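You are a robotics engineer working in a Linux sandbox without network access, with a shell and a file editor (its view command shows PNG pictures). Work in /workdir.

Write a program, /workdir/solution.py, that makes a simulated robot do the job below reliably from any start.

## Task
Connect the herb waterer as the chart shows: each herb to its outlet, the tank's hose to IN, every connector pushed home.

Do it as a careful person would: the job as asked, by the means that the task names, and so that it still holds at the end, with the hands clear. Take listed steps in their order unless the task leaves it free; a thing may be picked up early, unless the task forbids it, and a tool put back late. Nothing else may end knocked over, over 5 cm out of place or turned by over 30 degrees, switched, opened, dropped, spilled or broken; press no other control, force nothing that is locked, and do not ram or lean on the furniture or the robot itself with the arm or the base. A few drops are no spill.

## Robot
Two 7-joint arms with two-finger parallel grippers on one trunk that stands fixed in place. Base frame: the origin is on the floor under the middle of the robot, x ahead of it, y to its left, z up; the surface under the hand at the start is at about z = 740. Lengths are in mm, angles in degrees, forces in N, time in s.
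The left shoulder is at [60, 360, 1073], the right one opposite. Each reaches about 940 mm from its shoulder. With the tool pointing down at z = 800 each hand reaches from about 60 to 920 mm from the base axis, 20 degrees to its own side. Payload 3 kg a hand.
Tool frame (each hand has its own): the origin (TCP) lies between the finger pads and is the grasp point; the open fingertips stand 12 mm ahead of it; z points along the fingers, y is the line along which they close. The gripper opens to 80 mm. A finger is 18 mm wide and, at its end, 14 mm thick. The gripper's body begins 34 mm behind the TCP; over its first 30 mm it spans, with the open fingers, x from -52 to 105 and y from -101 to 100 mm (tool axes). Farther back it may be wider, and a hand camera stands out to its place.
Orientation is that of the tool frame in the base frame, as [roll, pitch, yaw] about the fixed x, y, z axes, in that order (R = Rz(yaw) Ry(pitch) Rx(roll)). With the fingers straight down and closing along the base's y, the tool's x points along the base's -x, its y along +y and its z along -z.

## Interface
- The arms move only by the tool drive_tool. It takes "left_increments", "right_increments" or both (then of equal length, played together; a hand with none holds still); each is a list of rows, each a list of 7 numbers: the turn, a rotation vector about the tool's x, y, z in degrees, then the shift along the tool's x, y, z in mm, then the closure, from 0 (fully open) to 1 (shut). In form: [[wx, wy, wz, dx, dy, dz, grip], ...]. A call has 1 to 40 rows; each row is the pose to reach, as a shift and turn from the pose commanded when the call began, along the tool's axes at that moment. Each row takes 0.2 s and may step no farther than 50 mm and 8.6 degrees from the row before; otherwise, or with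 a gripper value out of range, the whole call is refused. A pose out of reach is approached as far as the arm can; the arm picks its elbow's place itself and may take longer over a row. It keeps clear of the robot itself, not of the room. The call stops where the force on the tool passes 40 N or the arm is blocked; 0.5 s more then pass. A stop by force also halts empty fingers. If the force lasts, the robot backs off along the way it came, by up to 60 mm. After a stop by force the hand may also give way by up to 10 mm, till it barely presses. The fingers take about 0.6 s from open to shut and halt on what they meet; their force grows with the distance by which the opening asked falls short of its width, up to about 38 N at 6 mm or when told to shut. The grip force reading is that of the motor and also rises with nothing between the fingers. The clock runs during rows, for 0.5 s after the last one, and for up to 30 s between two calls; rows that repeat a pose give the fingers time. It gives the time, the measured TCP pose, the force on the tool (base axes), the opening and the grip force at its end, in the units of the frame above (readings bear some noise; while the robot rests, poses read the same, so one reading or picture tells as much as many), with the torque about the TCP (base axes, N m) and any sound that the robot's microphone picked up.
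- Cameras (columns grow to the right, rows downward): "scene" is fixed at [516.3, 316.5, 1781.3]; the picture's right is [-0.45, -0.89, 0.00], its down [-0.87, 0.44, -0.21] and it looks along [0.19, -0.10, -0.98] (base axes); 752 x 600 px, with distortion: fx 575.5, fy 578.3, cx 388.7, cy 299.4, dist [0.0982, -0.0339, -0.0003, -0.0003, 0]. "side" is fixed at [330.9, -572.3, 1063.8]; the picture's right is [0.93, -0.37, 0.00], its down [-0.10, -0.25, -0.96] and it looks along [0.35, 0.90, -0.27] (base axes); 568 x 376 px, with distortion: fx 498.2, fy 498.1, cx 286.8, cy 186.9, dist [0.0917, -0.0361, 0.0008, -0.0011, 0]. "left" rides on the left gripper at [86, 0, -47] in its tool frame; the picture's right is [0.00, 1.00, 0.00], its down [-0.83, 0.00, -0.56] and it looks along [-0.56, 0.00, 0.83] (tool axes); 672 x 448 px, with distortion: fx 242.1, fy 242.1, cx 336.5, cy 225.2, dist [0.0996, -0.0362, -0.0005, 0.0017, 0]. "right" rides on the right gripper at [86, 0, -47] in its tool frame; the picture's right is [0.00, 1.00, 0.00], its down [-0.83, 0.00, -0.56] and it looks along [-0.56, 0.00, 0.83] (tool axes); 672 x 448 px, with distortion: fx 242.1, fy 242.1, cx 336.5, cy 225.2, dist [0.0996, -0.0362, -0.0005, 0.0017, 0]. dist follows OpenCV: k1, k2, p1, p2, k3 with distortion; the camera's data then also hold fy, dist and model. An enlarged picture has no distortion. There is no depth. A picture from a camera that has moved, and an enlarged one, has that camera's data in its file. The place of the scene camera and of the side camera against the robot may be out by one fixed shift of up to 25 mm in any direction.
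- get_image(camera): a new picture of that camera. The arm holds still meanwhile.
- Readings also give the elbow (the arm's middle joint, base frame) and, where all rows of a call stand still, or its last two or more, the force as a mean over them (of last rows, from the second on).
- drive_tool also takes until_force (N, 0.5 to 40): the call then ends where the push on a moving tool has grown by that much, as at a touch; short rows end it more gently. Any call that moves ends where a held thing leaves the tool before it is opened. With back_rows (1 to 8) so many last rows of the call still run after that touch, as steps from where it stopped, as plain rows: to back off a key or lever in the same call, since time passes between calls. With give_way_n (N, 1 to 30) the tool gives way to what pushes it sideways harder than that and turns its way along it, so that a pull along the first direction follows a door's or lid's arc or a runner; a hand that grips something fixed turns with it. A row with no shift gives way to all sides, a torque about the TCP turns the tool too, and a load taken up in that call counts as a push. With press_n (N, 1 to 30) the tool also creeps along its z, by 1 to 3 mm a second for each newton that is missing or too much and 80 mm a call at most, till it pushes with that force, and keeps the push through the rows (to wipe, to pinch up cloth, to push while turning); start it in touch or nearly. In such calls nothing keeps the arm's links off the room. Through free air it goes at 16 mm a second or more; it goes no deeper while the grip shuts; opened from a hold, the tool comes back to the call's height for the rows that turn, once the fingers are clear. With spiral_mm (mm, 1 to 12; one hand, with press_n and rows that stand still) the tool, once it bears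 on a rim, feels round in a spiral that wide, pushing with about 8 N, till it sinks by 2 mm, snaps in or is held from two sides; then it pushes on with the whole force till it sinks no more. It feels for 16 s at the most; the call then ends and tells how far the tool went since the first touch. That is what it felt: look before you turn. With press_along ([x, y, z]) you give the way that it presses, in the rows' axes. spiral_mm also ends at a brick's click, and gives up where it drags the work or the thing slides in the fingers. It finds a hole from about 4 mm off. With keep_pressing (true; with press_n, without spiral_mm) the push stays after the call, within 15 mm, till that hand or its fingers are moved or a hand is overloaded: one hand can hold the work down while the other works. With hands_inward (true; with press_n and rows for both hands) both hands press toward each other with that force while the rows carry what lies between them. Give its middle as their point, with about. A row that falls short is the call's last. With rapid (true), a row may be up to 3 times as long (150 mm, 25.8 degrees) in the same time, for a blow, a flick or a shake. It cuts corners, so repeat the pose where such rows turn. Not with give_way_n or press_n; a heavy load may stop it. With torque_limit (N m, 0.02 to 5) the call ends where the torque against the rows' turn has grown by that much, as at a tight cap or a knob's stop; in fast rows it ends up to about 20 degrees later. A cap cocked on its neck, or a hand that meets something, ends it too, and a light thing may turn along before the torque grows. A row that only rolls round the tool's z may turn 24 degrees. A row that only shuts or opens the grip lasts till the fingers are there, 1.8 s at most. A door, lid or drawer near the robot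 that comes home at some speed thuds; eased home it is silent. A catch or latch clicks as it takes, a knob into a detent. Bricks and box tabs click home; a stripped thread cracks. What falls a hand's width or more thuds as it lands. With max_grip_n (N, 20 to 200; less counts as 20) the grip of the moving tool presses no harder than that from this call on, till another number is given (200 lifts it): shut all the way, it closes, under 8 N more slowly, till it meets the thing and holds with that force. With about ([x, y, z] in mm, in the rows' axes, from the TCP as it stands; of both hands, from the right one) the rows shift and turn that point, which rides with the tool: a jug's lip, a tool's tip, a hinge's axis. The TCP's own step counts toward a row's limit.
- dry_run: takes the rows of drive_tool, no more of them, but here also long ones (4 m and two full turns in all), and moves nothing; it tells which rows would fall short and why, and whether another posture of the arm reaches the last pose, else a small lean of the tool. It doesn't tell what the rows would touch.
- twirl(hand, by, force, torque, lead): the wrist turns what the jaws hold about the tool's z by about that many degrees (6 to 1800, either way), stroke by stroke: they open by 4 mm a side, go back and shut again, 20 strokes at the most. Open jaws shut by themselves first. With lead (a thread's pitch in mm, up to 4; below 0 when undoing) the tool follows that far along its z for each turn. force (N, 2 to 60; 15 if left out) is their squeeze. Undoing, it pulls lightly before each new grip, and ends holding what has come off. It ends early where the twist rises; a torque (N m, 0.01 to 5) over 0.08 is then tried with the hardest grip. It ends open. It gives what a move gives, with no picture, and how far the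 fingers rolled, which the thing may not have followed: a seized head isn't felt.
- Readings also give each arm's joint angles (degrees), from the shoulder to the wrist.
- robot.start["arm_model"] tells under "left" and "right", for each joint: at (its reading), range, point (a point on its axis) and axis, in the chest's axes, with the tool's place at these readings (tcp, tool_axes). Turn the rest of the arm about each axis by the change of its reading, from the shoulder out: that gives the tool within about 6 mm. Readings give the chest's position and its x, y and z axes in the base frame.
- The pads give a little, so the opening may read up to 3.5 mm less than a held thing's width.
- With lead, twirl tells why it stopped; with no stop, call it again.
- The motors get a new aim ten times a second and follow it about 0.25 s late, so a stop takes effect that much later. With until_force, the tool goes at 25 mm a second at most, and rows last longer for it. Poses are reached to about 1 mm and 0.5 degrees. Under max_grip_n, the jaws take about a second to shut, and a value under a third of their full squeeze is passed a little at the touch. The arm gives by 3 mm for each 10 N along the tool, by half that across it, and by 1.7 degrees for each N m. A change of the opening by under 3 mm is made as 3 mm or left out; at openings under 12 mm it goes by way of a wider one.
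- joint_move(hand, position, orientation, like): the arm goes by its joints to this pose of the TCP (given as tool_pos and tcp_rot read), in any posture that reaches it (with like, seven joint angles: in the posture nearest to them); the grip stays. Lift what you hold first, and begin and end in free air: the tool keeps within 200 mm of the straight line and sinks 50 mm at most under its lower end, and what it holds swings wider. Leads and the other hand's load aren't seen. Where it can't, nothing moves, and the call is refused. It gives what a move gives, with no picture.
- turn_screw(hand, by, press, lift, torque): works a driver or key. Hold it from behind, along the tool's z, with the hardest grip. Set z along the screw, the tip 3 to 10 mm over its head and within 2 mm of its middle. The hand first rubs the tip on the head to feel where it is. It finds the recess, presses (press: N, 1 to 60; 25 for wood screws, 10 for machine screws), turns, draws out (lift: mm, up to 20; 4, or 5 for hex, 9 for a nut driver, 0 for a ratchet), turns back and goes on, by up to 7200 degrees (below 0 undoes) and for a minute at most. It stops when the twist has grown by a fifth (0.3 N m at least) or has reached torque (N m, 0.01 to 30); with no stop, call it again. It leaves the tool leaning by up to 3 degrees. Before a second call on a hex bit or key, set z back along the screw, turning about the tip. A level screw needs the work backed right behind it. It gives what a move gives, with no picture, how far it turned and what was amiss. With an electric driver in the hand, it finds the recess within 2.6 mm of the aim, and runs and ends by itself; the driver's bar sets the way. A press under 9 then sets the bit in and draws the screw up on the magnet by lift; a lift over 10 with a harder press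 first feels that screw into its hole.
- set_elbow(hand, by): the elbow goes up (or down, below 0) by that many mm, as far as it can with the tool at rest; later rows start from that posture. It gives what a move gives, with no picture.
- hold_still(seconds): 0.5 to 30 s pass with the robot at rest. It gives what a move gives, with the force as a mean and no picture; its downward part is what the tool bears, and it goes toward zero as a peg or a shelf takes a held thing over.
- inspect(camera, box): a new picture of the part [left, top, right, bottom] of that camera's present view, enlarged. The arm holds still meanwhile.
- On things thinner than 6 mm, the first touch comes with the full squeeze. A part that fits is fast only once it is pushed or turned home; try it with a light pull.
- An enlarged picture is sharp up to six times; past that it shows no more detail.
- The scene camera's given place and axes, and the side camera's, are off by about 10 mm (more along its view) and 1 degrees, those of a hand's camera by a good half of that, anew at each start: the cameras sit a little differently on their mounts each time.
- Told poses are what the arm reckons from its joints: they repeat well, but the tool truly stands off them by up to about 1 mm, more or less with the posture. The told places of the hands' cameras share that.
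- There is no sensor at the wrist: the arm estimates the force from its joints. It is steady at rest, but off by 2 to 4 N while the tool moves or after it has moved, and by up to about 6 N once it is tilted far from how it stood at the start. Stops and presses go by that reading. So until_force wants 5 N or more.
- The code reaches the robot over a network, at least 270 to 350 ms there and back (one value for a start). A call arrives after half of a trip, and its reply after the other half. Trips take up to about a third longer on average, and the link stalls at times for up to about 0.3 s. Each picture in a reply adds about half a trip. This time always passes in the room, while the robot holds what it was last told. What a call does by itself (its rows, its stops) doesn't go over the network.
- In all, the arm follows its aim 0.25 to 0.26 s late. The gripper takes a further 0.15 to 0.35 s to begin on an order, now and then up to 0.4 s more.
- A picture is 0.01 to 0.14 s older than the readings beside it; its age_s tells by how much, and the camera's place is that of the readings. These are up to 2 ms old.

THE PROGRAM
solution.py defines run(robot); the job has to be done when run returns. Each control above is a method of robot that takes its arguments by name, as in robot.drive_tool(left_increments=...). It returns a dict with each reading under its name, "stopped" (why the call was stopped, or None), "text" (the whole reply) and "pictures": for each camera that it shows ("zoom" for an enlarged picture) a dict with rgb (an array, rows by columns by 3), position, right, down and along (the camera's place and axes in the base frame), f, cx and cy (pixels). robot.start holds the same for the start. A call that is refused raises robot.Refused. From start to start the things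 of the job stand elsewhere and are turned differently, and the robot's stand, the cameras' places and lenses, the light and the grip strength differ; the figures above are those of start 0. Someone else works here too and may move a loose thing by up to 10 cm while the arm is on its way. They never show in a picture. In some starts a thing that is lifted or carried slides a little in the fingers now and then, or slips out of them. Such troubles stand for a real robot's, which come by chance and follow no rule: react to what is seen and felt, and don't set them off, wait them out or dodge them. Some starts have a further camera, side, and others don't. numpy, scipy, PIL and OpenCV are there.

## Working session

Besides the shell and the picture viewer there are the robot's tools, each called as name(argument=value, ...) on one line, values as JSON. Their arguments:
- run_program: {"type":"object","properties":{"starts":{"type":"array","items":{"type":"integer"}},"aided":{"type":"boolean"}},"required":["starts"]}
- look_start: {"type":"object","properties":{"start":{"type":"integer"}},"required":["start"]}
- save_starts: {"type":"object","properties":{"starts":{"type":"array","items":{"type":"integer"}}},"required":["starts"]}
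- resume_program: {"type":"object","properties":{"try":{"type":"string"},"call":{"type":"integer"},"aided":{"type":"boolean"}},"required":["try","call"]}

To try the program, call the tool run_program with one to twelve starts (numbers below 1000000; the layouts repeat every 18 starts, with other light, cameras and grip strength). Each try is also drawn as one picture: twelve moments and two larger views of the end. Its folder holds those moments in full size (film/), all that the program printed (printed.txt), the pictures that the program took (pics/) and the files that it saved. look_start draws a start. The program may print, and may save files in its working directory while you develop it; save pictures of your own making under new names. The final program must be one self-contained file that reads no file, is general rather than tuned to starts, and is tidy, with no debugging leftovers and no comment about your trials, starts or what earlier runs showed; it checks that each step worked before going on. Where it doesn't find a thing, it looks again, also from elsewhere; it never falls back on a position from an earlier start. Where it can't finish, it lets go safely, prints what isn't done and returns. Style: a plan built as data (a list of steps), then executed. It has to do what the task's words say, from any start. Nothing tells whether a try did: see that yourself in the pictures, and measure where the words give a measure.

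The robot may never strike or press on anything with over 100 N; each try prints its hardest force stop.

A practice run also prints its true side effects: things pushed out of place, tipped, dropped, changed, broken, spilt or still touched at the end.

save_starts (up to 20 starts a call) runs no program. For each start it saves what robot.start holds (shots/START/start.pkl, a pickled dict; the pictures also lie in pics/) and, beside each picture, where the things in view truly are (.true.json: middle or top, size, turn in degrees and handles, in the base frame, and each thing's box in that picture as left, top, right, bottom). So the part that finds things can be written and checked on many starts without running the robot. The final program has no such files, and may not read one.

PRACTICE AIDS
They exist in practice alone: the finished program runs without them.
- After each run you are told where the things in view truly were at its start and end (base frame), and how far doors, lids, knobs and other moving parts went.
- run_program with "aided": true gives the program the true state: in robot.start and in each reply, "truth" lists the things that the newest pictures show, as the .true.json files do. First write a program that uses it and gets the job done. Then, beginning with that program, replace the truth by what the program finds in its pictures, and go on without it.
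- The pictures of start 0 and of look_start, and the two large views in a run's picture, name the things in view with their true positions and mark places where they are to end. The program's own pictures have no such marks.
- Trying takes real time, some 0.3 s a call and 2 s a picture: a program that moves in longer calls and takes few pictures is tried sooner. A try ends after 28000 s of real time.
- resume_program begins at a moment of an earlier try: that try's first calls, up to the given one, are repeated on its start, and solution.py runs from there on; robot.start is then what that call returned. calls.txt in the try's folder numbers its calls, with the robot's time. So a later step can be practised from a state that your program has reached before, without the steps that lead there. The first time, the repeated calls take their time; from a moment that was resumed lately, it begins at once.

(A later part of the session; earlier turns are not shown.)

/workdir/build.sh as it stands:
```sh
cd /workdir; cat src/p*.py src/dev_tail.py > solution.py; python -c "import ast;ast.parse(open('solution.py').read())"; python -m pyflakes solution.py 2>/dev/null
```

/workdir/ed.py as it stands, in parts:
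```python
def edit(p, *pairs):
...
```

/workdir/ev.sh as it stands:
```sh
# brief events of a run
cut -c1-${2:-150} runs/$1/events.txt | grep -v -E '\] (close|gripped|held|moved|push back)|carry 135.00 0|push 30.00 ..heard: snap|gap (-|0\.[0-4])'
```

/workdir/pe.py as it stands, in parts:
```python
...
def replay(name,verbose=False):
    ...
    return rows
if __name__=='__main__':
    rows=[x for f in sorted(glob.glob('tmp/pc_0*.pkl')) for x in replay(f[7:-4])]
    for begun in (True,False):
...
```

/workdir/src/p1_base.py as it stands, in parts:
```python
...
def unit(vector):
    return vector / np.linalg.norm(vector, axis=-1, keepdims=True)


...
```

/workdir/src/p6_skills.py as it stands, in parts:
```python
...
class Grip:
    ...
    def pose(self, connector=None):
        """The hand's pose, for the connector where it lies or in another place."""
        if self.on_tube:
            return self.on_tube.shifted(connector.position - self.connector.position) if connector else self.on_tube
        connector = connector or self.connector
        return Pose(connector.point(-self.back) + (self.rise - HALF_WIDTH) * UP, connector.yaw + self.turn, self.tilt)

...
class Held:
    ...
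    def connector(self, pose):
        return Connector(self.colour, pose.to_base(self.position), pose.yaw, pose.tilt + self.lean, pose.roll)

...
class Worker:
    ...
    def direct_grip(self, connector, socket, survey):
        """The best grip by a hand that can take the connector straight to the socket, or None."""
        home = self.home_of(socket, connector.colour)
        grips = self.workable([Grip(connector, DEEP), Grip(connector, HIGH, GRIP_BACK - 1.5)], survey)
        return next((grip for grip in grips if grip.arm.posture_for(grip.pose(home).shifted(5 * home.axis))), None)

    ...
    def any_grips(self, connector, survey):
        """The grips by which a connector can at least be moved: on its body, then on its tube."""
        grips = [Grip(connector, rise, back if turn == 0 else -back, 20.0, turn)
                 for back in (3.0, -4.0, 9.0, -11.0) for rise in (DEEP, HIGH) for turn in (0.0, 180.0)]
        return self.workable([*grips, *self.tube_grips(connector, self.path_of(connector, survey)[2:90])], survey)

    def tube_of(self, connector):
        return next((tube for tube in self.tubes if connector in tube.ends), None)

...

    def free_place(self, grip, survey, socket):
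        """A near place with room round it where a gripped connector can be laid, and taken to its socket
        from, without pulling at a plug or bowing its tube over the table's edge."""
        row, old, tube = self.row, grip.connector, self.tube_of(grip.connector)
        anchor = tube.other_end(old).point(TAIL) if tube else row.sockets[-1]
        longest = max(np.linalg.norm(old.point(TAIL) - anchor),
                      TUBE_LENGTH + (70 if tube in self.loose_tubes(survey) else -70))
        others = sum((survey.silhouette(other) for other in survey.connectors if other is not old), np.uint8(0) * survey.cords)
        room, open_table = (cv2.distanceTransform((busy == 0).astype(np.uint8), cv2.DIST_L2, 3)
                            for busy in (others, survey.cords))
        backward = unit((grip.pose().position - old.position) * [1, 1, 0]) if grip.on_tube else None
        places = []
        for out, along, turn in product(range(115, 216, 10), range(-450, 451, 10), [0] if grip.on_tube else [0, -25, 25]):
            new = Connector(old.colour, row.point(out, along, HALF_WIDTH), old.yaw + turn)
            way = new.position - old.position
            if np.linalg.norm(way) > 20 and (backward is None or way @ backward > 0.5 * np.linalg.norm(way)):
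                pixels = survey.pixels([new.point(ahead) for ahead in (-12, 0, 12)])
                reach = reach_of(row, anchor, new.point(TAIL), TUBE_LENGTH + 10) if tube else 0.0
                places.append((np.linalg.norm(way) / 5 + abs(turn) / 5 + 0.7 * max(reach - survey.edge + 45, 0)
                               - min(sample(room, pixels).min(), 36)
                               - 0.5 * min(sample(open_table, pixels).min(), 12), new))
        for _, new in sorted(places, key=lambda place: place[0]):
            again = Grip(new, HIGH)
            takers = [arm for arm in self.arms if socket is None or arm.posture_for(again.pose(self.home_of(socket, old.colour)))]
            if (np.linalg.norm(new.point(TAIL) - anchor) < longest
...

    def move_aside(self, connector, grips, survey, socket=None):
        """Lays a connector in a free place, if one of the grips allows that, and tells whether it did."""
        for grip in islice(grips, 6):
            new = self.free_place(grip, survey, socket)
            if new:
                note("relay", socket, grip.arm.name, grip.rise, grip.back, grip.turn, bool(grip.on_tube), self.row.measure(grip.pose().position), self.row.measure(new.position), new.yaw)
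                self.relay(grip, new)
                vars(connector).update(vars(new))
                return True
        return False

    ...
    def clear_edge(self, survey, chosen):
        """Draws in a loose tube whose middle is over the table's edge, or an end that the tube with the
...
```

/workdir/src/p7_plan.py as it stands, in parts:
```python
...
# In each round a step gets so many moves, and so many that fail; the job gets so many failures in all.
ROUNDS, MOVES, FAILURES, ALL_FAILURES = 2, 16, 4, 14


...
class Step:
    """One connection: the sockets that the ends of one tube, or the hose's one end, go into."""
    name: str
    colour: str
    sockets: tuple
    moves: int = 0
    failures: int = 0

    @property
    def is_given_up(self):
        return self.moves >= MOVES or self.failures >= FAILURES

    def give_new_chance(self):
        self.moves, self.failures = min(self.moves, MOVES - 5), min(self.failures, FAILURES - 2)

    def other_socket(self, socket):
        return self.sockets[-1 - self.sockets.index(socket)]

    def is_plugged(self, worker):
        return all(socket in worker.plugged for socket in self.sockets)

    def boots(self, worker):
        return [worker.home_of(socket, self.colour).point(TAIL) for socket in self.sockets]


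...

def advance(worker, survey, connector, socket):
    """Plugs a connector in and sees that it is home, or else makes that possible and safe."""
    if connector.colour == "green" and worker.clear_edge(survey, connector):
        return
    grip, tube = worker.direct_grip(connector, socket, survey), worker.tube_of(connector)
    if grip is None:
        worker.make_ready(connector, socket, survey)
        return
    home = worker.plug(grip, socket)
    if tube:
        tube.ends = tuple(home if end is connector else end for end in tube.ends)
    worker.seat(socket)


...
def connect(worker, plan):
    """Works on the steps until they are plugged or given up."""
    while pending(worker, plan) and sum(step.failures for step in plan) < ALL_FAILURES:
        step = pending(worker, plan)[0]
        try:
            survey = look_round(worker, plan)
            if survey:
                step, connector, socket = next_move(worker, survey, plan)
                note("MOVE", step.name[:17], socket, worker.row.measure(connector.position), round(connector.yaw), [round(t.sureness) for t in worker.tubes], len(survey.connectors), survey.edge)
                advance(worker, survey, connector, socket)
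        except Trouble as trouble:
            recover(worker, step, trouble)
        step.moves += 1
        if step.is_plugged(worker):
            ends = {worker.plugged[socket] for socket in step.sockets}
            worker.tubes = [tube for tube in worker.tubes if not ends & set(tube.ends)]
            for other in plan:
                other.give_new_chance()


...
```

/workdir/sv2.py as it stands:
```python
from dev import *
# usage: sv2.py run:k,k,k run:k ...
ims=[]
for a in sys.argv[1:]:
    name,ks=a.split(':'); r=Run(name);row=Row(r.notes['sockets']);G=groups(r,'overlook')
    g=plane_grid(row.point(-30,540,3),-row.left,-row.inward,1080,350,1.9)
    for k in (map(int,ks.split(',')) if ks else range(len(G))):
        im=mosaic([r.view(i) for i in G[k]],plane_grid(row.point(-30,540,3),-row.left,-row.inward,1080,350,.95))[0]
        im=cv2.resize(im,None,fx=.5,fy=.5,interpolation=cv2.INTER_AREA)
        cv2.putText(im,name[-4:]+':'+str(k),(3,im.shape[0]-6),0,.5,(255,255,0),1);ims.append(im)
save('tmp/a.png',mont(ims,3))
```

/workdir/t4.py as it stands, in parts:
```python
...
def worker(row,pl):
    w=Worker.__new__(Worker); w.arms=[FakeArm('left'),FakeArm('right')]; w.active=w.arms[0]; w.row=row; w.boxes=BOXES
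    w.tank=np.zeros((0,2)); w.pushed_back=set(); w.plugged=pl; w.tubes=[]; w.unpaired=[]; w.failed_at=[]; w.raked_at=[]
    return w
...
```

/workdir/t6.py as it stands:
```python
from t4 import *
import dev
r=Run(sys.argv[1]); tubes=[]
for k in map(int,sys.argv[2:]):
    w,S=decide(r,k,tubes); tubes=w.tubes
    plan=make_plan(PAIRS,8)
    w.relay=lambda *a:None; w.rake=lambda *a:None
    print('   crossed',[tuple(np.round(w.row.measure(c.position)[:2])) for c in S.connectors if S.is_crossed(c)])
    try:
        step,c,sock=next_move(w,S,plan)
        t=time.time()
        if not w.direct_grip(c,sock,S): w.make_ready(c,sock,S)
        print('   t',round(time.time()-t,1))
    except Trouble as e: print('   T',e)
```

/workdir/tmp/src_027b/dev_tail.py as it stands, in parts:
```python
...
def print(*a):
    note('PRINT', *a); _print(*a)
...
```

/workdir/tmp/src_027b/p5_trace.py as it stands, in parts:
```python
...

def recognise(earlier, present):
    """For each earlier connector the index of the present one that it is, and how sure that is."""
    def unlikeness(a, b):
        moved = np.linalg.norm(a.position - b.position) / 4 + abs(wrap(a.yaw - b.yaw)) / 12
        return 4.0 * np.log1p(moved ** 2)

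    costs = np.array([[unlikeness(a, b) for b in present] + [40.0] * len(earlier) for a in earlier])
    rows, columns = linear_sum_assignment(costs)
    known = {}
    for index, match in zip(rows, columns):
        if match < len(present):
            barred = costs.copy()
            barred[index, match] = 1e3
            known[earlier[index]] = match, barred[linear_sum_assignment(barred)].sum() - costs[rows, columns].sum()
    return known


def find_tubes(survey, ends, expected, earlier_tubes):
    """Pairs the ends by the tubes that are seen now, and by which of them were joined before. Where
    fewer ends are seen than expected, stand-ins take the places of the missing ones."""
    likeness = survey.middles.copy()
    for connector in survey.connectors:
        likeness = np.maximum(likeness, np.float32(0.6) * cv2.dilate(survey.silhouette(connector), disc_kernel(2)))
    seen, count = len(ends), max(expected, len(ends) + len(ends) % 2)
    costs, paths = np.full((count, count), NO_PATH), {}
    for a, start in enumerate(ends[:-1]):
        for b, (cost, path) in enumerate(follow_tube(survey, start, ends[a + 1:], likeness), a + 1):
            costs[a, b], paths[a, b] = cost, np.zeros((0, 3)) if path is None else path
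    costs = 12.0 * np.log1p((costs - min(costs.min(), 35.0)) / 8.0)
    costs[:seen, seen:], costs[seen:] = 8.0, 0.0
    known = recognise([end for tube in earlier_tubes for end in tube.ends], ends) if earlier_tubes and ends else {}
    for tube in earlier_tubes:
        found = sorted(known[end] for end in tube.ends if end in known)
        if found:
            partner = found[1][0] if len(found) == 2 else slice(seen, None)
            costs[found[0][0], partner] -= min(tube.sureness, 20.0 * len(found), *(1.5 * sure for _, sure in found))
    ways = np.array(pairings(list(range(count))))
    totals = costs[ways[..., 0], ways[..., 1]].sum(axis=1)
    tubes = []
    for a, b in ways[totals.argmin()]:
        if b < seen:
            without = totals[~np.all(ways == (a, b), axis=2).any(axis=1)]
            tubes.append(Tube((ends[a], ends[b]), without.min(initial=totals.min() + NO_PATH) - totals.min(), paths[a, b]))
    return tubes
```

```bash
cd /workdir && python names.py; cat > pe2.py <<'E'
from pe import *
src=open('src/p5_trace.py').read(); src=src[src.index('def recognise'):]
OLD="min(tube.sureness, 20.0 * len(found), *(1.5 * sure for _, sure in found))"
def variant(*subs):
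    s=src
    for a,b in subs: assert a in s,a; s=s.replace(a,b)
    exec(s,vars(dev))
    rows=[x for f in sorted(glob.glob('tmp/pc_0*.pkl')) for x in replay(f[7:-4])]
    out=[]
    for lo,hi in ((0,5),(5,10),(10,15),(15,20),(20,30),(30,50),(50,999)):
        x=[r for r in rows if lo<=r[3]<hi]
        out.append(f"{lo}: {sum(r[4] is True for r in x)}/{sum(r[4] is False for r in x)}")
    print(' | '.join(out))
    print('    wrong',sorted({(r[0][:3]+r[0][-3:],r[1],round(r[3])) for r in rows if r[4] is False})[:24])
    print('    115 begun',[(r[1],round(r[3]),r[4]) for r in rows if r[0]=='029_start115' and r[2] and 6<r[1]<14])
    return rows
if __name__=='__main__':
    variant()
    variant((OLD,"min(tube.sureness / 2, 20.0 * len(found), *(1.5 * sure for _, sure in found))"))
    variant((OLD,"min(tube.sureness / 2, 20.0 * len(found), *(0.75 * sure for _, sure in found))"))
    variant((OLD,"min(tube.sureness / 2.5, 15.0 * len(found), *(0.5 * sure for _, sure in found))"))
    variant((OLD,"0"))
E
python pe2.py; python sv2.py 024_start119:13,14,15,16,19,20,29,32,34
```

```text
unused local speed glide
unused local axes shift
unused local closure shift
unused local left chart_words
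unused local line chart_words
unused local label_views read_chart
unused local words read_chart
unused local runs read_chart
unused local socket read_chart
unused local turn hulls
unused local octagon hulls
unused local pixels outside_by
unused local width fit_connector
unused local way genexpr
unused local point sharpest
unused local first pairings
unused local unlikeness recognise
unused local a recognise
unused local inner finger_prints
unused local outer finger_prints
unused local link __init__
unused local socket free_place
unused local worker boots
unused local ends connect
unused top ['time']
unused methods []
unknown attrs []
unused attrs []
longest line 256
0: 5/1 | 5: 7/1 | 10: 7/3 | 15: 3/3 | 20: 25/1 | 30: 97/5 | 50: 1023/24
    wrong [('024119', 15, 3), ('024119', 16, 23), ('024119', 17, 43), ('024119', 18, 55), ('024119', 19, 55), ('024119', 20, 20), ('024119', 21, 35), ('024119', 22, 67), ('024119', 23, 78), ('024119', 24, 70), ('024119', 25, 79), ('024119', 26, 77), ('024119', 27, 77), ('024119', 28, 71), ('024119', 29, 16), ('024119', 30, 13), ('024119', 31, 7), ('024119', 32, 12), ('024119', 33, 38), ('024119', 34, 89), ('024119', 35, 76), ('024119', 36, 90), ('024119', 37, 90)]
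    115 begun [(7, 13, True), (8, 26, True), (9, 2, True), (10, 6, True), (11, 15, True), (12, 32, True), (13, 66, True)]
0: 8/3 | 5: 6/14 | 10: 16/5 | 15: 15/7 | 20: 114/4 | 30: 157/6 | 50: 850/0
    wrong [('024119', 13, 3), ('024119', 14, 5), ('024119', 15, 7), ('024119', 16, 23), ('024119', 17, 30), ('024119', 18, 35), ('024119', 19, 37), ('024119', 20, 20), ('024119', 21, 15), ('024119', 22, 13), ('024119', 23, 11), ('024119', 24, 9), ('024119', 25, 8), ('024119', 26, 4), ('024119', 27, 7), ('024119', 28, 8), ('024119', 29, 5), ('024119', 30, 12), ('024119', 31, 18), ('024119', 32, 6), ('024119', 33, 8), ('024119', 34, 22), ('024119', 35, 18), ('024119', 36, 32)]
    115 begun [(7, 13, True), (8, 13, True), (9, 2, True), (10, 4, True), (11, 7, True), (12, 10, True), (13, 12, True)]
0: 10/12 | 5: 9/9 | 10: 19/3 | 15: 25/3 | 20: 120/3 | 30: 198/7 | 50: 787/0
    wrong [('024119', 12, 3), ('024119', 13, 6), ('024119', 14, 7), ('024119', 15, 8), ('024119', 16, 24), ('024119', 17, 31), ('024119', 18, 35), ('024119', 19, 37), ('024119', 20, 11), ('024119', 21, 7), ('024119', 22, 5), ('024119', 23, 3), ('024119', 24, 1), ('024119', 25, 0), ('024119', 26, 4), ('024119', 27, 1), ('024119', 28, 0), ('024119', 29, 6), ('024119', 30, 12), ('024119', 31, 18), ('024119', 32, 7), ('024119', 33, 8), ('024119', 34, 22), ('024119', 35, 18)]
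    115 begun [(7, 6, True), (8, 6, True), (9, 2, True), (10, 5, True), (11, 7, True), (12, 10, True), (13, 12, True)]
0: 18/10 | 5: 26/7 | 10: 31/4 | 15: 65/4 | 20: 133/7 | 30: 226/2 | 50: 672/0
    wrong [('024119', 12, 3), ('024119', 13, 6), ('024119', 14, 6), ('024119', 15, 7), ('024119', 16, 19), ('024119', 17, 22), ('024119', 18, 26), ('024119', 19, 28), ('024119', 20, 9), ('024119', 21, 3), ('024119', 22, 0), ('024119', 23, 2), ('024119', 24, 4), ('024119', 25, 4), ('024119', 26, 7), ('024119', 27, 3), ('024119', 28, 1), ('024119', 29, 7), ('024119', 30, 11), ('024119', 31, 15), ('024119', 32, 1), ('024119', 33, 14), ('024119', 34, 25), ('024119', 35, 16)]
    115 begun [(7, 4, True), (8, 3, True), (9, 2, True), (10, 4, True), (11, 6, True), (12, 8, True), (13, 8, True)]
0: 82/30 | 5: 51/5 | 10: 104/9 | 15: 117/1 | 20: 192/1 | 30: 521/0 | 50: 90/0
    wrong [('024114', 7, 0), ('024114', 8, 1), ('024114', 9, 0), ('024116', 11, 1), ('024119', 11, 8), ('024119', 12, 3), ('024119', 13, 5), ('024119', 14, 4), ('024119', 15, 4), ('024119', 16, 8), ('024119', 17, 7), ('024119', 18, 8), ('024119', 19, 8), ('024119', 20, 2), ('024119', 21, 4), ('024119', 22, 2), ('024119', 23, 2), ('024119', 24, 2), ('024119', 25, 1), ('024119', 26, 3), ('024119', 27, 3), ('024119', 28, 1), ('024119', 29, 4), ('024119', 30, 3)]
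    115 begun [(7, 0, False), (8, 0, False), (9, 2, True), (10, 3, True), (11, 3, True), (12, 3, True), (13, 2, True)]
```

View /workdir/tmp/a.png

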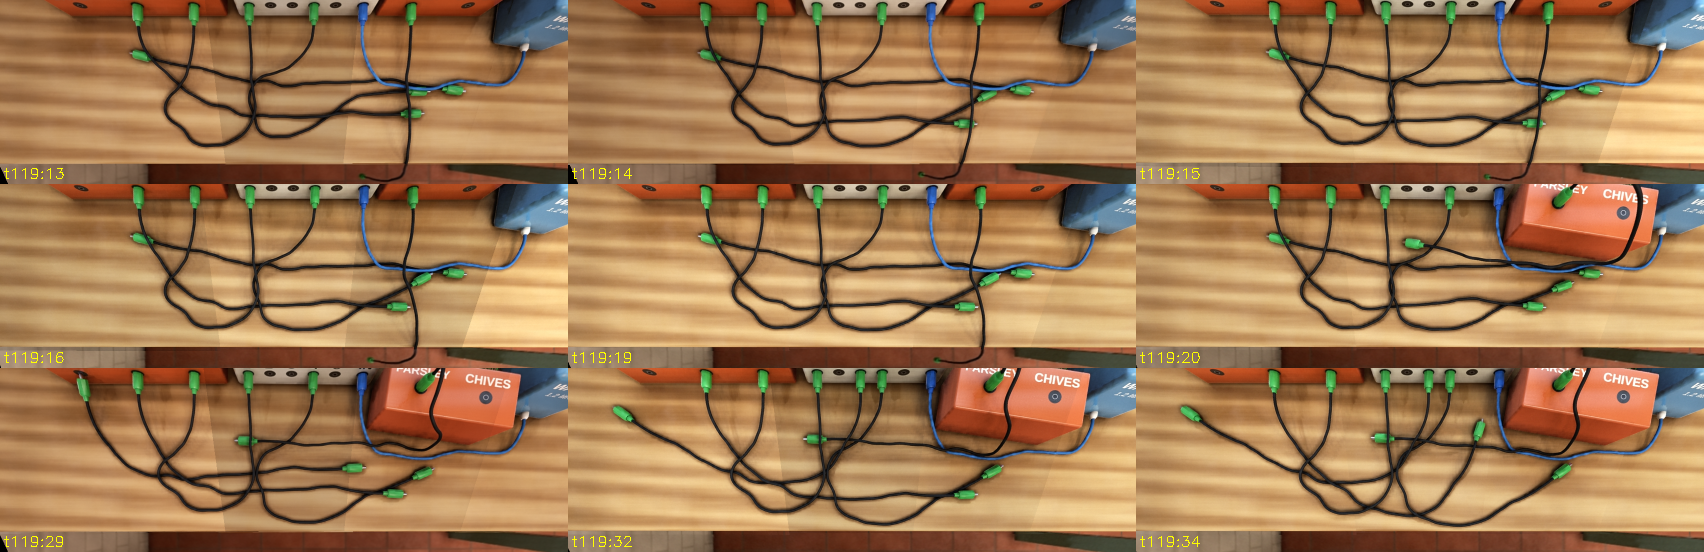

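```bash
cd /workdir && mv tmp/pc_024_start119.pkl tmp/x_pc_024_start119.pkl && cat > /tmp/e4.py <<'E'
from ed import edit
edit('src/p5_trace.py',
 ("min(tube.sureness, 20.0 * len(found), *(1.5 * sure for _, sure in found))","min(tube.sureness / 2, 20.0 * len(found), *(sure for _, sure in found))"))
edit('src/p6_skills.py',
 ('''    def free_place(self, grip, survey, socket):
        """A near place with room round it where a gripped connector can be laid, and taken to its socket
        from, without pulling at a plug or bowing its tube over the table's edge."""''',
  '''    def free_place(self, grip, survey, socket, least):
        """A place at least so far off, with room round it, where a gripped connector can be laid, and taken
        to its socket from, without pulling at a plug or bowing its tube over the table's edge."""'''),
 ('''        backward = unit((grip.pose().position - old.position) * [1, 1, 0]) if grip.on_tube else None
''','''        to_grip = (grip.pose().position - old.position) * [1, 1, 0]
'''),
 ('''            if np.linalg.norm(way) > 20 and (backward is None or way @ backward > 0.5 * np.linalg.norm(way)):
''','''            pulls = way @ unit(to_grip) > max(np.linalg.norm(way) / 2, np.linalg.norm(to_grip) / 8)
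            if np.linalg.norm(way) > least and (pulls or not grip.on_tube):
'''),
 ('''    def move_aside(self, connector, grips, survey, socket=None):''','''    def move_aside(self, connector, grips, survey, socket=None, least=20.0):'''),
 ("new = self.free_place(grip, survey, socket)", "new = self.free_place(grip, survey, socket, least)"),
)
edit('src/p7_plan.py',
 (("def advance(worker", "    if grip is None:"), '''def advance(worker, survey, step, connector, socket):
    """Plugs a connector in and sees that it is home, or else makes that possible and safe."""
    if connector.colour == "green" and worker.clear_edge(survey, connector):
        return
    grip, tube = worker.direct_grip(connector, socket, survey), worker.tube_of(connector)
    if grip and tube and tube.sureness < SURE and step.other_socket(socket) in worker.plugged and step.doubts < DOUBTS:
        step.doubts += 1
        if worker.move_aside(connector, worker.any_grips(connector, survey), survey, socket, least=70.0):
            return
'''),
 ("advance(worker, survey, connector, socket)\n        except", "advance(worker, survey, step, connector, socket)\n        except"),
 ("    failures: int = 0\n", "    failures: int = 0\n    doubts: int = 0\n"),
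 ("ROUNDS, MOVES, FAILURES, ALL_FAILURES = 2, 16, 4, 14\n", '''ROUNDS, MOVES, FAILURES, ALL_FAILURES = 3, 16, 4, 14
# A tube's second end that is less sure than this to be the right one is moved and traced anew, so many times.
SURE, DOUBTS = 12.0, 3
'''),
 ("[round(t.sureness) for t in worker.tubes], len", "worker.tube_of(connector) and round(worker.tube_of(connector).sureness), [round(t.sureness) for t in worker.tubes], len"),
)
E
PYTHONPATH=. python /tmp/e4.py && cat > /tmp/q.py <<'E'
from pe import *
rows=[x for f in sorted(glob.glob('tmp/pc_0*.pkl')) for x in replay(f[7:-4])]
print('wrong',[r for r in rows if r[4] is False])
b=[r for r in rows if r[2]]
print(len(b),[(r[0][:3]+r[0][-3:],r[1],round(r[3])) for r in b if r[3]<15])
E
PYTHONPATH=. python /tmp/q.py; python t6.py 029_start115 7 8 9 | cut -c1-170;  grep -n "^\[218\|^\[21[0-9]" runs/029_start115/events.txt | cut -c1-100
cat > ex.py <<'E'
RESUME=('029_start115',176)
E
grep -n "p7[0-5] " runs/029_start115/events.txt | cut -c1-80; python tj.py 029_start115 164-177 | cut -c1-60
```

```text
7 plugged [10, 4, 8, 1] n 7 edge 280 sure [0, 0, 44, 2] unp 0 tank [  12. -395.] t 4.1
   -> pot 2 to outlet 5  7 [ 182.7 -235.9    7.5] 250 None t 0.0
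   crossed []
    relay 7 left 15.7 9.0 0.0 True [183.3 110.5  14.4] [ 135.  -180.     7.5] 250
   t 0.3
8 plugged [10, 4, 8, 1] n 7 edge 280 sure [0, 72, 0, 4] unp 0 tank [  13. -397.] t 3.8
   -> pot 2 to outlet 5  7 [ 183.7 -236.8    7.5] 250 None t 0.0
   crossed []
    relay None left 15.7 9.0 0.0 True [206.5 119.   14.4] [ 215.  -190.     7.5] 272.1173164288931
   t 0.5
9 plugged [10, 4, 8, 1] n 7 edge 281 sure [2, 2, 84, 14] unp 0 tank [  14. -395.] t 3.7
   -> pot 2 to outlet 5  7 [ 197.6 -241.1    7.5] 272 None t 0.0
   crossed []
    relay 7 left 15.7 9.0 0.0 True [191.1  85.7  14.4] [ 165.  -200.     7.5] 272.0810298835996
   t 0.2
42:[212 p86 t401] gap 0.15 [ 1.2 -0.5  0. ]
43:[218 p91 t404] MOVE pot 2 to outlet 5 7 [ 168.9 -236.5    7.5] 269 [13, 13, 90, 39] 7 279.00
44:[218 p91 t404] relay None right 15.70 9.00 0.00 True [ 175.3 -172.3   14.4] [ 205.  -220.     7.5
31:[170 p70 t321] gap -0.01 [-0.4 -0.2  0. ]
32:[176 p75 t324] ORDER 228 [((1, 7), 134), ((2, 3), 241), ((6, 9), 190), ((0, 5
33:[176 p75 t324] MOVE pot 2 to outlet 5 1 [ 77.9 268.6   7.6] 86 [90, 90, 90, 9
34:[176 p75 t324] rake [ 62.7 264.6  19.5] left
164 306.0 move<settle        r  648  -51  794 | -180   30 -1
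165 307.4 settle<plug        r  648  -51  795 |  180   29  1
166 315.0 shift<push         r  667  -50  794 | -180   29 -1
167 317.2 set_opening<releas r  667  -50  794 | -180   29 -1
168 319.1 release<plug       r  664  -51  821 |  180   29  1
169 321.1 gap_at<seat        r  623  -50  875 | -180   10  1
171 324.2 swing<fly          r  505   77 1170 |  180   -8  1
177 334.1 swing<park         r  350 -430 1081 |  180    0 -1Traceback (most recent call last):
  File "/tmp/q.py", line 1, in <module>
    from pe import *
  File "/workdir/pe.py", line 2, in <module>
    from dev import *
  File "/workdir/dev.py", line 2, in <module>
    from mont import mont,save
  File "/workdir/mont.py", line 1, in <module>
    import pickle,cv2,numpy as np,sys
ModuleNotFoundError: No module named 'cv2'
```

```bash
cd /workdir && cp /tmp/q.py q.py && python q.py; rm q.py; cat > ex.py <<'E'
RESUME=('029_start115',212)
E
cat src/p*.py src/dev_tail.py exh.py ex.py > solution.py
```

```text
wrong []
169 [('024114', 9, 0), ('024116', 12, 3), ('029115', 7, 9), ('029115', 8, 8), ('029115', 9, 2), ('029115', 10, 5), ('029115', 11, 7), ('029115', 12, 10), ('029115', 13, 12), ('029115', 14, 13)]
```

resume_program(try="029_start115", call=212, aided=true)

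```text
start 115: the program ran to its end; ended at 974 s after 314 calls; force stops 0; side effects: none; picture: runs/030_start115/film.png
truly, at the start (base frame, mm): black tube middle [439.0, -22.0, 743.0]; green connector middle [450.0, 274.0, 748.0], turned 166.0 degrees; green connector middle [428.0, -319.0, 748.0], turned 173.0 degrees; black tube middle [489.0, 147.0, 743.0]; green connector middle [484.0, 444.0, 748.0], turned 168.0 degrees; green connector middle [494.0, -150.0, 748.0], turned 176.0 degrees; black tube middle [592.0, -32.0, 744.0]; green connector middle [660.0, 255.0, 748.0], turned -107.0 degrees; green connector middle [556.0, -326.0, 748.0], turned 161.0 degrees; black tube middle [593.0, 125.0, 743.0]; green connector middle [636.0, 419.0, 748.0], turned 133.0 degrees; green connector middle [552.0, -169.0, 748.0], turned 92.0 degrees; black tube middle [599.0, 59.0, 745.0]; green connector middle [647.0, 351.0, 748.0], turned 143.0 degrees; green connector middle [507.0, -219.0, 749.0], turned -120.0 degrees; blue hose middle [612.0, -189.0, 745.0]
truly, at the end (base frame, mm): black tube middle [517.0, 178.0, 758.0]; green connector middle [668.0, 235.0, 780.0], turned -9.0 degrees; green connector middle [667.0, 149.0, 780.0], turned 171.0 degrees; black tube middle [527.0, -15.0, 759.0]; green connector middle [668.0, 36.0, 780.0], turned -4.0 degrees; green connector middle [667.0, -135.0, 779.0], turned 157.0 degrees; black tube middle [539.0, -52.0, 757.0]; green connector middle [668.0, 111.0, 780.0], turned -90.0 degrees; green connector middle [667.0, -235.0, 780.0], turned -128.0 degrees; black tube middle [545.0, 240.0, 756.0]; green connector middle [668.0, 434.0, 780.0], turned 22.0 degrees; green connector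 middle [668.0, 73.0, 780.0], turned 155.0 degrees; black tube middle [546.0, 188.0, 757.0]; green connector middle [668.0, 335.0, 780.0], turned -32.0 degrees; green connector middle [668.0, -2.0, 780.0], turned -122.0 degrees; blue hose middle [584.0, -203.0, 752.0]
All connectors are home.
```

```bash
cd /workdir; sh ev.sh 030_start115 150 | grep -v 'regrip\|push 33\|gap 0'; cp -r src tmp/src_030; sh build.sh
```

```text
[218 p5 t404] MOVE pot 2 to outlet 5 7 [ 169.4 -237.3    7.5] 270 0 [0, 44, 0, 3] 7 279.00
[218 p5 t404] relay 7 left 15.70 9.00 0.00 True [181.8 114.9  14.4] [ 115.  -130.     7.5] 270.33
[235 p10 t439] MOVE pot 2 to outlet 5 7 [ 172.2 -147.3    7.6] 282 46 [46, 18, 18, 69] 7 279.00
[264 p21 t492] ORDER 141 [((2, 3), 240), ((6, 9), 206), ((0, 5), 163)]
[264 p21 t492] MOVE pot 3 to outlet 1 2 [228.8 187.2   7.6] 88 90 [32, 90, 32] 6 280.00
[302 p33 t561] MOVE pot 3 to outlet 1 3 [ 239.6 -323.9    7.5] 273 81 [81, 45, 45] 5 279.00
[332 p44 t616] ORDER 105 [((6, 9), 196), ((0, 5), 164)]
[332 p44 t616] MOVE pot 4 to outlet 4 9 [ 198.1 -218.3    7.6] 293 55 [55, 55] 4 280.00
[332 p44 t616] relay None right 20.50 3.00 0.00 False [ 199.2 -215.5   20.2] [ 195.  -260.     7.5] 292.78
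[352 p51 t648] ORDER 107 [((6, 9), 241), ((0, 5), 163)]
[352 p51 t648] MOVE pot 4 to outlet 4 9 [ 194.5 -261.6    7.6] 290 90 [90, 90] 4 279.00
[381 p62 t698] MOVE pot 4 to outlet 4 6 [224.2 257.8   7.6] 83 90 [90, 90] 3 280.00
[409 p73 t752] ORDER 69 [((0, 5), 163)]
[409 p73 t752] MOVE pot 1 to outlet 3 0 [145.1 337.    7.5] 83 90 [90] 2 279.00
[437 p84 t799] MOVE pot 1 to outlet 3 5 [ 112.5 -138.3    7.6] 277 90 [90] 1 279.00
[437 p84 t799] rake [  97.5 -134.3   19.5] right
[450 p89 t822] MOVE pot 1 to outlet 3 5 [ 141.9 -141.2    7.6] 268 90 [90] 1 280.00
[450 p89 t822] rake [ 126.2 -137.2   19.5] right
[462 p94 t842] MOVE pot 1 to outlet 3 5 [ 171.5 -142.3    7.6] 261 90 [90] 1 279.00
[525 p111 t970] PRINT All connectors are home.
```

run_program(starts=[123,125,119,112,113,108,109,110], aided=true)

```text
start 123: the program ran to its end; ended at 822 s after 460 calls; force stops 1, the hardest at 40 N; side effects: none; picture: runs/031_start123/film.png
truly, at the start (base frame, mm): black tube middle [554.0, 135.0, 743.0]; green connector middle [544.0, 432.0, 748.0], turned 160.0 degrees; green connector middle [566.0, -162.0, 748.0], turned -180.0 degrees; black tube middle [581.0, 227.0, 743.0]; green connector middle [583.0, 523.0, 748.0], turned 156.0 degrees; green connector middle [597.0, -69.0, 748.0], turned -179.0 degrees; black tube middle [604.0, 165.0, 743.0]; green connector middle [599.0, 462.0, 748.0], turned 152.0 degrees; green connector middle [608.0, -131.0, 748.0], turned 137.0 degrees; black tube middle [700.0, 231.0, 743.0]; green connector middle [734.0, 526.0, 748.0], turned 161.0 degrees; green connector middle [666.0, -63.0, 748.0], turned 169.0 degrees; black tube middle [664.0, 170.0, 743.0]; green connector middle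 [686.0, 466.0, 748.0], turned 164.0 degrees; green connector middle [642.0, -126.0, 748.0], turned 171.0 degrees; blue hose middle [710.0, -101.0, 745.0]
truly, at the end (base frame, mm): black tube middle [616.0, 302.0, 758.0]; green connector middle [768.0, 346.0, 780.0], turned 5.0 degrees; green connector middle [768.0, 249.0, 780.0], turned 132.0 degrees; black tube middle [637.0, 266.0, 757.0]; green connector middle [768.0, 446.0, 780.0], turned -35.0 degrees; green connector middle [768.0, 97.0, 780.0], turned 175.0 degrees; black tube middle [618.0, 44.0, 758.0]; green connector middle [768.0, 135.0, 780.0], turned -42.0 degrees; green connector middle [768.0, -36.0, 780.0], turned 134.0 degrees; black tube middle [644.0, 360.0, 755.0]; green connector middle [768.0, 546.0, 780.0], turned -17.0 degrees; green connector middle [768.0, 173.0, 779.0], turned 168.0 degrees; black tube middle [638.0, 42.0, 755.0]; green connector middle [768.0, 211.0, 780.0], turned -9.0 degrees; green connector middle [768.0, -135.0, 780.0], turned 157.0 degrees; blue hose middle [689.0, -111.0, 753.0]
All connectors are home.

start 125: the program ran to its end; ended at 1064 s after 580 calls; force stops 1, the hardest at 42 N; side effects: none; picture: runs/031_start125/film.png
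truly, at the start (base frame, mm): black tube middle [443.0, 161.0, 743.0]; green connector middle [434.0, 458.0, 748.0], turned 157.0 degrees; green connector middle [452.0, -136.0, 748.0], turned 173.0 degrees; black tube middle [471.0, 234.0, 743.0]; green connector middle [457.0, 531.0, 748.0], turned 168.0 degrees; green connector middle [485.0, -62.0, 748.0], turned 177.0 degrees; black tube middle [539.0, 130.0, 744.0]; green connector middle [504.0, 424.0, 748.0], turned -33.0 degrees; green connector middle [556.0, -166.0, 748.0], turned 164.0 degrees; black tube middle [546.0, 317.0, 747.0]; green connector middle [529.0, 609.0, 749.0], turned -5.0 degrees; green connector middle [661.0, 63.0, 748.0], turned -134.0 degrees; black tube middle [546.0, 213.0, 745.0]; green connector middle [584.0, 498.0, 748.0], turned 45.0 degrees; green connector middle [388.0, -11.0, 746.0], turned 160.0 degrees; blue hose middle [626.0, -91.0, 745.0]
truly, at the end (base frame, mm): black tube middle [518.0, 43.0, 757.0]; green connector middle [668.0, 135.0, 780.0], turned -90.0 degrees; green connector middle [668.0, -36.0, 780.0], turned 166.0 degrees; black tube middle [516.0, 289.0, 758.0]; green connector middle [668.0, 344.0, 780.0], turned -40.0 degrees; green connector middle [668.0, 249.0, 780.0], turned 153.0 degrees; black tube middle [538.0, 42.0, 756.0]; green connector middle [668.0, 211.0, 780.0], turned -71.0 degrees; green connector middle [668.0, -135.0, 780.0], turned 167.0 degrees; black tube middle [545.0, 357.0, 761.0]; green connector middle [668.0, 544.0, 780.0], turned 176.0 degrees; green connector middle [667.0, 173.0, 780.0], turned 8.0 degrees; black tube middle [537.0, 274.0, 754.0]; green connector middle [668.0, 444.0, 780.0], turned -11.0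 degrees; green connector middle [668.0, 97.0, 780.0], turned 172.0 degrees; blue hose middle [592.0, -107.0, 752.0]
All connectors are home.

start 119: the program ran to its end; ended at 1028 s after 560 calls; force stops 3, the hardest at 40 N; side effects: none; picture: runs/031_start119/film.png
truly, at the start (base frame, mm): black tube middle [564.0, 51.0, 743.0]; green connector middle [547.0, 347.0, 748.0], turned 166.0 degrees; green connector middle [582.0, -245.0, 748.0], turned 179.0 degrees; black tube middle [572.0, 176.0, 744.0]; green connector middle [573.0, 473.0, 748.0], turned 163.0 degrees; green connector middle [562.0, -120.0, 748.0], turned -96.0 degrees; black tube middle [608.0, -26.0, 744.0]; green connector middle [639.0, 269.0, 748.0], turned -66.0 degrees; green connector middle [588.0, -322.0, 748.0], turned 172.0 degrees; black tube middle [620.0, 160.0, 743.0]; green connector middle [612.0, 451.0, 748.0], turned 144.0 degrees; green connector middle [642.0, -129.0, 748.0], turned 159.0 degrees; black tube middle [695.0, 71.0, 743.0]; green connector middle [703.0, 367.0, 748.0], turned 166.0 degrees; green connector middle [686.0, -226.0, 748.0], turned 174.0 degrees; blue hose middle [699.0, -182.0, 745.0]
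truly, at the end (base frame, mm): black tube middle [677.0, 115.0, 771.0]; green connector middle [768.0, 244.0, 780.0], turned 120.0 degrees; green connector middle [768.0, 149.0, 780.0], turned -113.0 degrees; black tube middle [640.0, 157.0, 758.0]; green connector middle [768.0, 344.0, 780.0], turned 9.0 degrees; green connector middle [768.0, -3.0, 780.0], turned -166.0 degrees; black tube middle [619.0, -37.0, 757.0]; green connector middle [768.0, 35.0, 780.0], turned 145.0 degrees; green connector middle [767.0, -135.0, 780.0], turned 179.0 degrees; black tube middle [643.0, 257.0, 755.0]; green connector middle [768.0, 444.0, 780.0], turned -4.0 degrees; green connector middle [768.0, 73.0, 780.0], turned -176.0 degrees; black tube middle [637.0, -62.0, 755.0]; green connector middle [768.0, 111.0, 780.0], turned -19.0 degrees; green connector middle [768.0, -235.0, 780.0], turned -159.0 degrees; blue hose middle [683.0, -201.0, 752.0]
All connectors are home.

start 112: the program ran to its end; ended at 1025 s after 568 calls; force stops 2, the hardest at 40 N; side effects: none; picture: runs/031_start112/film.png
truly, at the start (base frame, mm): black tube middle [427.0, 126.0, 743.0]; green connector middle [425.0, 423.0, 748.0], turned 169.0 degrees; green connector middle [430.0, -171.0, 748.0], turned 176.0 degrees; black tube middle [472.0, 74.0, 743.0]; green connector middle [468.0, 371.0, 748.0], turned 168.0 degrees; green connector middle [476.0, -223.0, 748.0], turned 176.0 degrees; black tube middle [542.0, 78.0, 744.0]; green connector middle [639.0, 351.0, 748.0], turned -118.0 degrees; green connector middle [522.0, -215.0, 748.0], turned 169.0 degrees; black tube middle [516.0, 158.0, 744.0]; green connector middle [500.0, 454.0,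 748.0], turned 173.0 degrees; green connector middle [539.0, -136.0, 748.0], turned 42.0 degrees; black tube middle [576.0, 98.0, 743.0]; green connector middle [586.0, 395.0, 748.0], turned 173.0 degrees; green connector middle [565.0, -198.0, 748.0], turned 166.0 degrees; blue hose middle [627.0, -141.0, 745.0]
truly, at the end (base frame, mm): black tube middle [524.0, 30.0, 758.0]; green connector middle [667.0, 87.0, 780.0], turned -21.0 degrees; green connector middle [667.0, -86.0, 779.0], turned -180.0 degrees; black tube middle [516.0, 257.0, 758.0]; green connector middle [668.0, 299.0, 780.0], turned 34.0 degrees; green connector middle [668.0, 200.0, 780.0], turned -165.0 degrees; black tube middle [544.0, 224.0, 758.0]; green connector middle [668.0, 399.0, 780.0], turned 19.0 degrees; green connector middle [667.0, 49.0, 780.0], turned 175.0 degrees; black tube middle [557.0, 292.0, 761.0]; green connector middle [668.0, 499.0, 780.0], turned 24.0 degrees; green connector middle [668.0, 124.0, 780.0], turned -83.0 degrees; black tube middle [543.0, 9.0, 757.0]; green connector middle [668.0, 163.0, 780.0], turned 88.0 degrees; green connector middle [667.0, -185.0, 780.0], turned -165.0 degrees; blue hose middle [586.0, -153.0, 752.0]
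pot 1 to outlet 3 (from the left): the socket is not in sight
All connectors are home.

start 113: the program ran to its end; ended at 1033 s after 631 calls; force stops 0; side effects: none; picture: runs/031_start113/film.png
truly, at the start (base frame, mm): black tube middle [453.0, 43.0, 743.0]; green connector middle [442.0, 340.0, 748.0], turned 172.0 degrees; green connector middle [463.0, -253.0, 748.0], turned 179.0 degrees; black tube middle [475.0, 126.0, 743.0]; green connector middle [457.0, 421.0, 748.0], turned 162.0 degrees; green connector middle [540.0, -160.0, 748.0], turned -68.0 degrees; black tube middle [514.0, 49.0, 743.0]; green connector middle [503.0, 346.0, 748.0], turned 155.0 degrees; green connector middle [525.0, -247.0, 748.0], turned 175.0 degrees; black tube middle [595.0, 134.0, 743.0]; green connector middle [616.0, 427.0, 748.0], turned 0.0 degrees; green connector middle [602.0, -159.0, 748.0], turned -173.0 degrees; black tube middle [609.0, 200.0, 745.0]; green connector middle [605.0, 497.0, 748.0], turned -1.0 degrees; green connector middle [602.0, -96.0, 748.0], turned 177.0 degrees; blue hose middle [633.0, -189.0, 745.0]
truly, at the end (base frame, mm): black tube middle [516.0, 198.0, 758.0]; green connector middle [668.0, 235.0, 780.0], turned 73.0 degrees; green connector middle [668.0, 150.0, 780.0], turned 167.0 degrees; black tube middle [540.0, 255.0, 757.0]; green connector middle [667.0, 435.0, 780.0], turned 0.0 degrees; green connector middle [668.0, 74.0, 780.0], turned 176.0 degrees; black tube middle [537.0, -62.0, 755.0]; green connector middle [668.0, 112.0, 780.0], turned 19.0 degrees; green connector middle [667.0, -235.0, 780.0], turned 150.0 degrees; black tube middle [583.0, 193.0, 743.0]; green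 connector middle [629.0, 478.0, 748.0], turned -171.0 degrees; green connector middle [489.0, -88.0, 748.0], turned 159.0 degrees; black tube middle [586.0, 200.0, 744.0]; green connector middle [611.0, 493.0, 748.0], turned -178.0 degrees; green connector middle [506.0, -84.0, 748.0], turned 159.0 degrees; blue hose middle [592.0, -205.0, 753.0]
pot 2 to outlet 5 (from the left): there is no room to take the connector
pot 2 to outlet 5 (from the left): there is no room to take the connector
pot 2 to outlet 5 (from the left): there is no room to take the connector
pot 2 to outlet 5 (from the left): there is no room to take the connector
pot 2 to outlet 5 (from the left): there is no room to take the connector
pot 2 to outlet 5 (from the left): there is no room to take the connector
pot 4 to outlet 4 (from the left): there is no room to take the connector
pot 4 to outlet 4 (from the left): there is no room to take the connector
pot 2 to outlet 5 (from the left): there is no room to take the connector
pot 2 to outlet 5 (from the left): there is no room to take the connector
pot 4 to outlet 4 (from the left): there is no room to take the connector
pot 4 to outlet 4 (from the left): there is no room to take the connector
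pot 4 to outlet 4 (from the left): there is no room to take the connector
pot 2 to outlet 5 (from the left): there is no room to take the connector
pot 2 to outlet 5 (from the left): there is no room to take the connector
pot 4 to outlet 4 (from the left): there is no room to take the connector
pot 4 to outlet 4 (from the left): there is no room to take the connector
pot 4 to outlet 4 (from the left): there is no room to take the connector
pot 2 to outlet 5 (from the left): there is no room to take the connector
pot 2 to outlet 5 (from the left): there is no room to take the connector
pot 4 to outlet 4 (from the left): there is no room to take the connector
pot 2 to outlet 5 (from the left): there is no room to take the connector
pot 4 to outlet 4 (from the left): there is no room to take the connector
pot 4 to outlet 4 (from the left): there is no room to take the connector
pot 4 to outlet 4 (from the left): there is no room to take the connector
pot 2 to outlet 5 (from the left): there is no room to take the connector
pot 2 to outlet 5 (from the left): there is no room to take the connector
pot 2 to outlet 5 (from the left): there is no room to take the connector
Not done: pot 2 to outlet 5 (from the left); pot 4 to outlet 4 (from the left)

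start 108: the program ran to its end; ended at 823 s after 473 calls; force stops 0; side effects: none; picture: runs/031_start108/film.png
truly, at the start (base frame, mm): black tube middle [531.0, 295.0, 743.0]; green connector middle [526.0, 592.0, 748.0], turned 169.0 degrees; green connector middle [536.0, -2.0, 748.0], turned 177.0 degrees; black tube middle [590.0, 303.0, 745.0]; green connector middle [615.0, 595.0, 748.0], turned -1.0 degrees; green connector middle [576.0, 9.0, 748.0], turned -158.0 degrees; black tube middle [601.0, 196.0, 743.0]; green connector middle [662.0, 485.0, 748.0], turned 122.0 degrees; green connector middle [571.0, -98.0, 748.0], turned 154.0 degrees; black tube middle [641.0, 144.0, 743.0]; green connector middle [668.0, 439.0, 748.0], turned 160.0 degrees; green connector middle [614.0, -152.0, 748.0], turned 170.0 degrees; black tube middle [673.0, 249.0, 743.0]; green connector middle [707.0, 544.0, 748.0], turned 153.0 degrees; green connector middle [642.0, -46.0, 748.0], turned 163.0 degrees; blue hose middle [717.0, -43.0, 745.0]
truly, at the end (base frame, mm): black tube middle [617.0, 103.0, 757.0]; green connector middle [767.0, 186.0, 780.0], turned -51.0 degrees; green connector middle [768.0, 15.0, 780.0], turned 179.0 degrees; black tube middle [643.0, 299.0, 757.0]; green connector middle [768.0, 485.0, 780.0], turned 32.0 degrees; green connector middle [767.0, 148.0, 780.0], turned -101.0 degrees; black tube middle [627.0, 294.0, 759.0]; green connector middle [768.0, 385.0, 780.0], turned -12.0 degrees; green connector middle [768.0, 300.0, 780.0], turned 128.0 degrees; black tube middle [638.0, 88.0, 755.0]; green connector middle [767.0, 262.0, 780.0], turned -2.0 degrees; green connector middle [768.0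, -85.0, 780.0], turned 157.0 degrees; black tube middle [639.0, 405.0, 757.0]; green connector middle [768.0, 585.0, 780.0], turned 1.0 degrees; green connector middle [768.0, 224.0, 780.0], turned 179.0 degrees; blue hose middle [686.0, -56.0, 752.0]
All connectors are home.

start 109: the program ran to its end; ended at 1419 s after 808 calls; force stops 2, the hardest at 40 N; side effects: none; picture: runs/031_start109/film.png
truly, at the start (base frame, mm): black tube middle [446.0, 61.0, 743.0]; green connector middle [464.0, 357.0, 748.0], turned 152.0 degrees; green connector middle [428.0, -235.0, 748.0], turned 168.0 degrees; black tube middle [470.0, 293.0, 744.0]; green connector middle [479.0, 589.0, 748.0], turned 160.0 degrees; green connector middle [418.0, 2.0, 748.0], turned -106.0 degrees; black tube middle [503.0, 90.0, 744.0]; green connector middle [499.0, 386.0, 748.0], turned 171.0 degrees; green connector middle [504.0, -206.0, 748.0], turned 165.0 degrees; black tube middle [498.0, 150.0, 743.0]; green connector middle [545.0, 442.0, 748.0], turned 161.0 degrees; green connector middle [474.0, -144.0, 748.0], turned 168.0 degrees; black tube middle [579.0, 90.0, 743.0]; green connector middle [599.0, 386.0, 748.0], turned 164.0 degrees; green connector middle [560.0, -206.0, 748.0], turned 172.0 degrees; blue hose middle [609.0, -146.0, 745.0]
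truly, at the end (base frame, mm): black tube middle [517.0, 253.0, 757.0]; green connector middle [668.0, 287.0, 780.0], turned 24.0 degrees; green connector middle [668.0, 195.0, 780.0], turned 148.0 degrees; black tube middle [546.0, 54.0, 764.0]; green connector middle [668.0, 82.0, 780.0], turned 31.0 degrees; green connector middle [667.0, -86.0, 780.0], turned 151.0 degrees; black tube middle [558.0, 320.0, 757.0]; green connector middle [668.0, 486.0, 779.0], turned -28.0 degrees; green connector middle [668.0, 120.0, 780.0], turned -122.0 degrees; black tube middle [555.0, 179.0, 759.0]; green connector middle [668.0, 386.0, 780.0], turned -4.0 degrees; green connector middle [659.0, 34.0, 777.0], turned 83.0 degrees; black tube middle [537.0, -11.0, 755.0]; green connector middle [668.0, 157.0, 780.0], turned 18.0 degrees; green connector middle [667.0, -185.0, 780.0], turned -159.0 degrees; blue hose middle [595.0, -126.0, 757.0]
pot 2 to outlet 5 (from the left): the connector has not stayed in its socket
pot 2 to outlet 5 (from the left): the left hand's opening of 0.0 mm shows a bad grip
pot 2 to outlet 5 (from the left): the left hand's opening of 0.0 mm shows a bad grip
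pot 2 to outlet 5 (from the left): there is no room to take the connector
pot 2 to outlet 5 (from the left): the left hand's opening of 0.0 mm shows a bad grip
pot 2 to outlet 5 (from the left): the left hand's opening of 0.0 mm shows a bad grip
pot 2 to outlet 5 (from the left): the connector has not stayed in its socket
pot 2 to outlet 5 (from the left): the tube's other end is not in sight
pot 2 to outlet 5 (from the left): the tube's other end is not in sight
pot 2 to outlet 5 (from the left): the tube's other end is not in sight
pot 2 to outlet 5 (from the left): the tube's other end is not in sight
pot 2 to outlet 5 (from the left): the tube's other end is not in sight
Not done: pot 2 to outlet 5 (from the left)

start 110: the program ran to its end; ended at 931 s after 529 calls; force stops 0; side effects: none; picture: runs/031_start110/film.png
truly, at the start (base frame, mm): black tube middle [428.0, 185.0, 743.0]; green connector middle [424.0, 481.0, 748.0], turned 169.0 degrees; green connector middle [432.0, -112.0, 748.0], turned 176.0 degrees; black tube middle [477.0, 204.0, 743.0]; green connector middle [478.0, 501.0, 748.0], turned 168.0 degrees; green connector middle [476.0, -93.0, 748.0], turned 175.0 degrees; black tube middle [526.0, 146.0, 743.0]; green connector middle [513.0, 442.0, 748.0], turned 158.0 degrees; green connector middle [540.0, -151.0, 748.0], turned 160.0 degrees; black tube middle [558.0, 305.0, 743.0]; green connector middle [573.0, 602.0, 748.0], turned 151.0 degrees; green connector middle [546.0, 9.0, 748.0], turned 172.0 degrees; black tube middle [593.0, 166.0, 743.0]; green connector middle [637.0, 456.0, 748.0], turned 133.0 degrees; green connector middle [593.0, -130.0, 748.0], turned 171.0 degrees; blue hose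 middle [612.0, -94.0, 745.0]
truly, at the end (base frame, mm): black tube middle [544.0, 290.0, 758.0]; green connector middle [668.0, 445.0, 780.0], turned 13.0 degrees; green connector middle [668.0, 98.0, 780.0], turned -150.0 degrees; black tube middle [517.0, 47.0, 757.0]; green connector middle [668.0, 136.0, 780.0], turned -78.0 degrees; green connector middle [668.0, -36.0, 780.0], turned -49.0 degrees; black tube middle [516.0, 300.0, 759.0]; green connector middle [668.0, 345.0, 780.0], turned -9.0 degrees; green connector middle [668.0, 250.0, 780.0], turned 163.0 degrees; black tube middle [546.0, 348.0, 755.0]; green connector middle [668.0, 545.0, 780.0], turned -19.0 degrees; green connector middle [668.0, 173.0, 780.0], turned 96.0 degrees; black tube middle [541.0, 54.0, 755.0]; green connector middle [668.0, 212.0, 779.0], turned 9.0 degrees; green connector middle [668.0, -136.0, 780.0], turned -134.0 degrees; blue hose middle [582.0, -106.0, 752.0]
All connectors are home.
```

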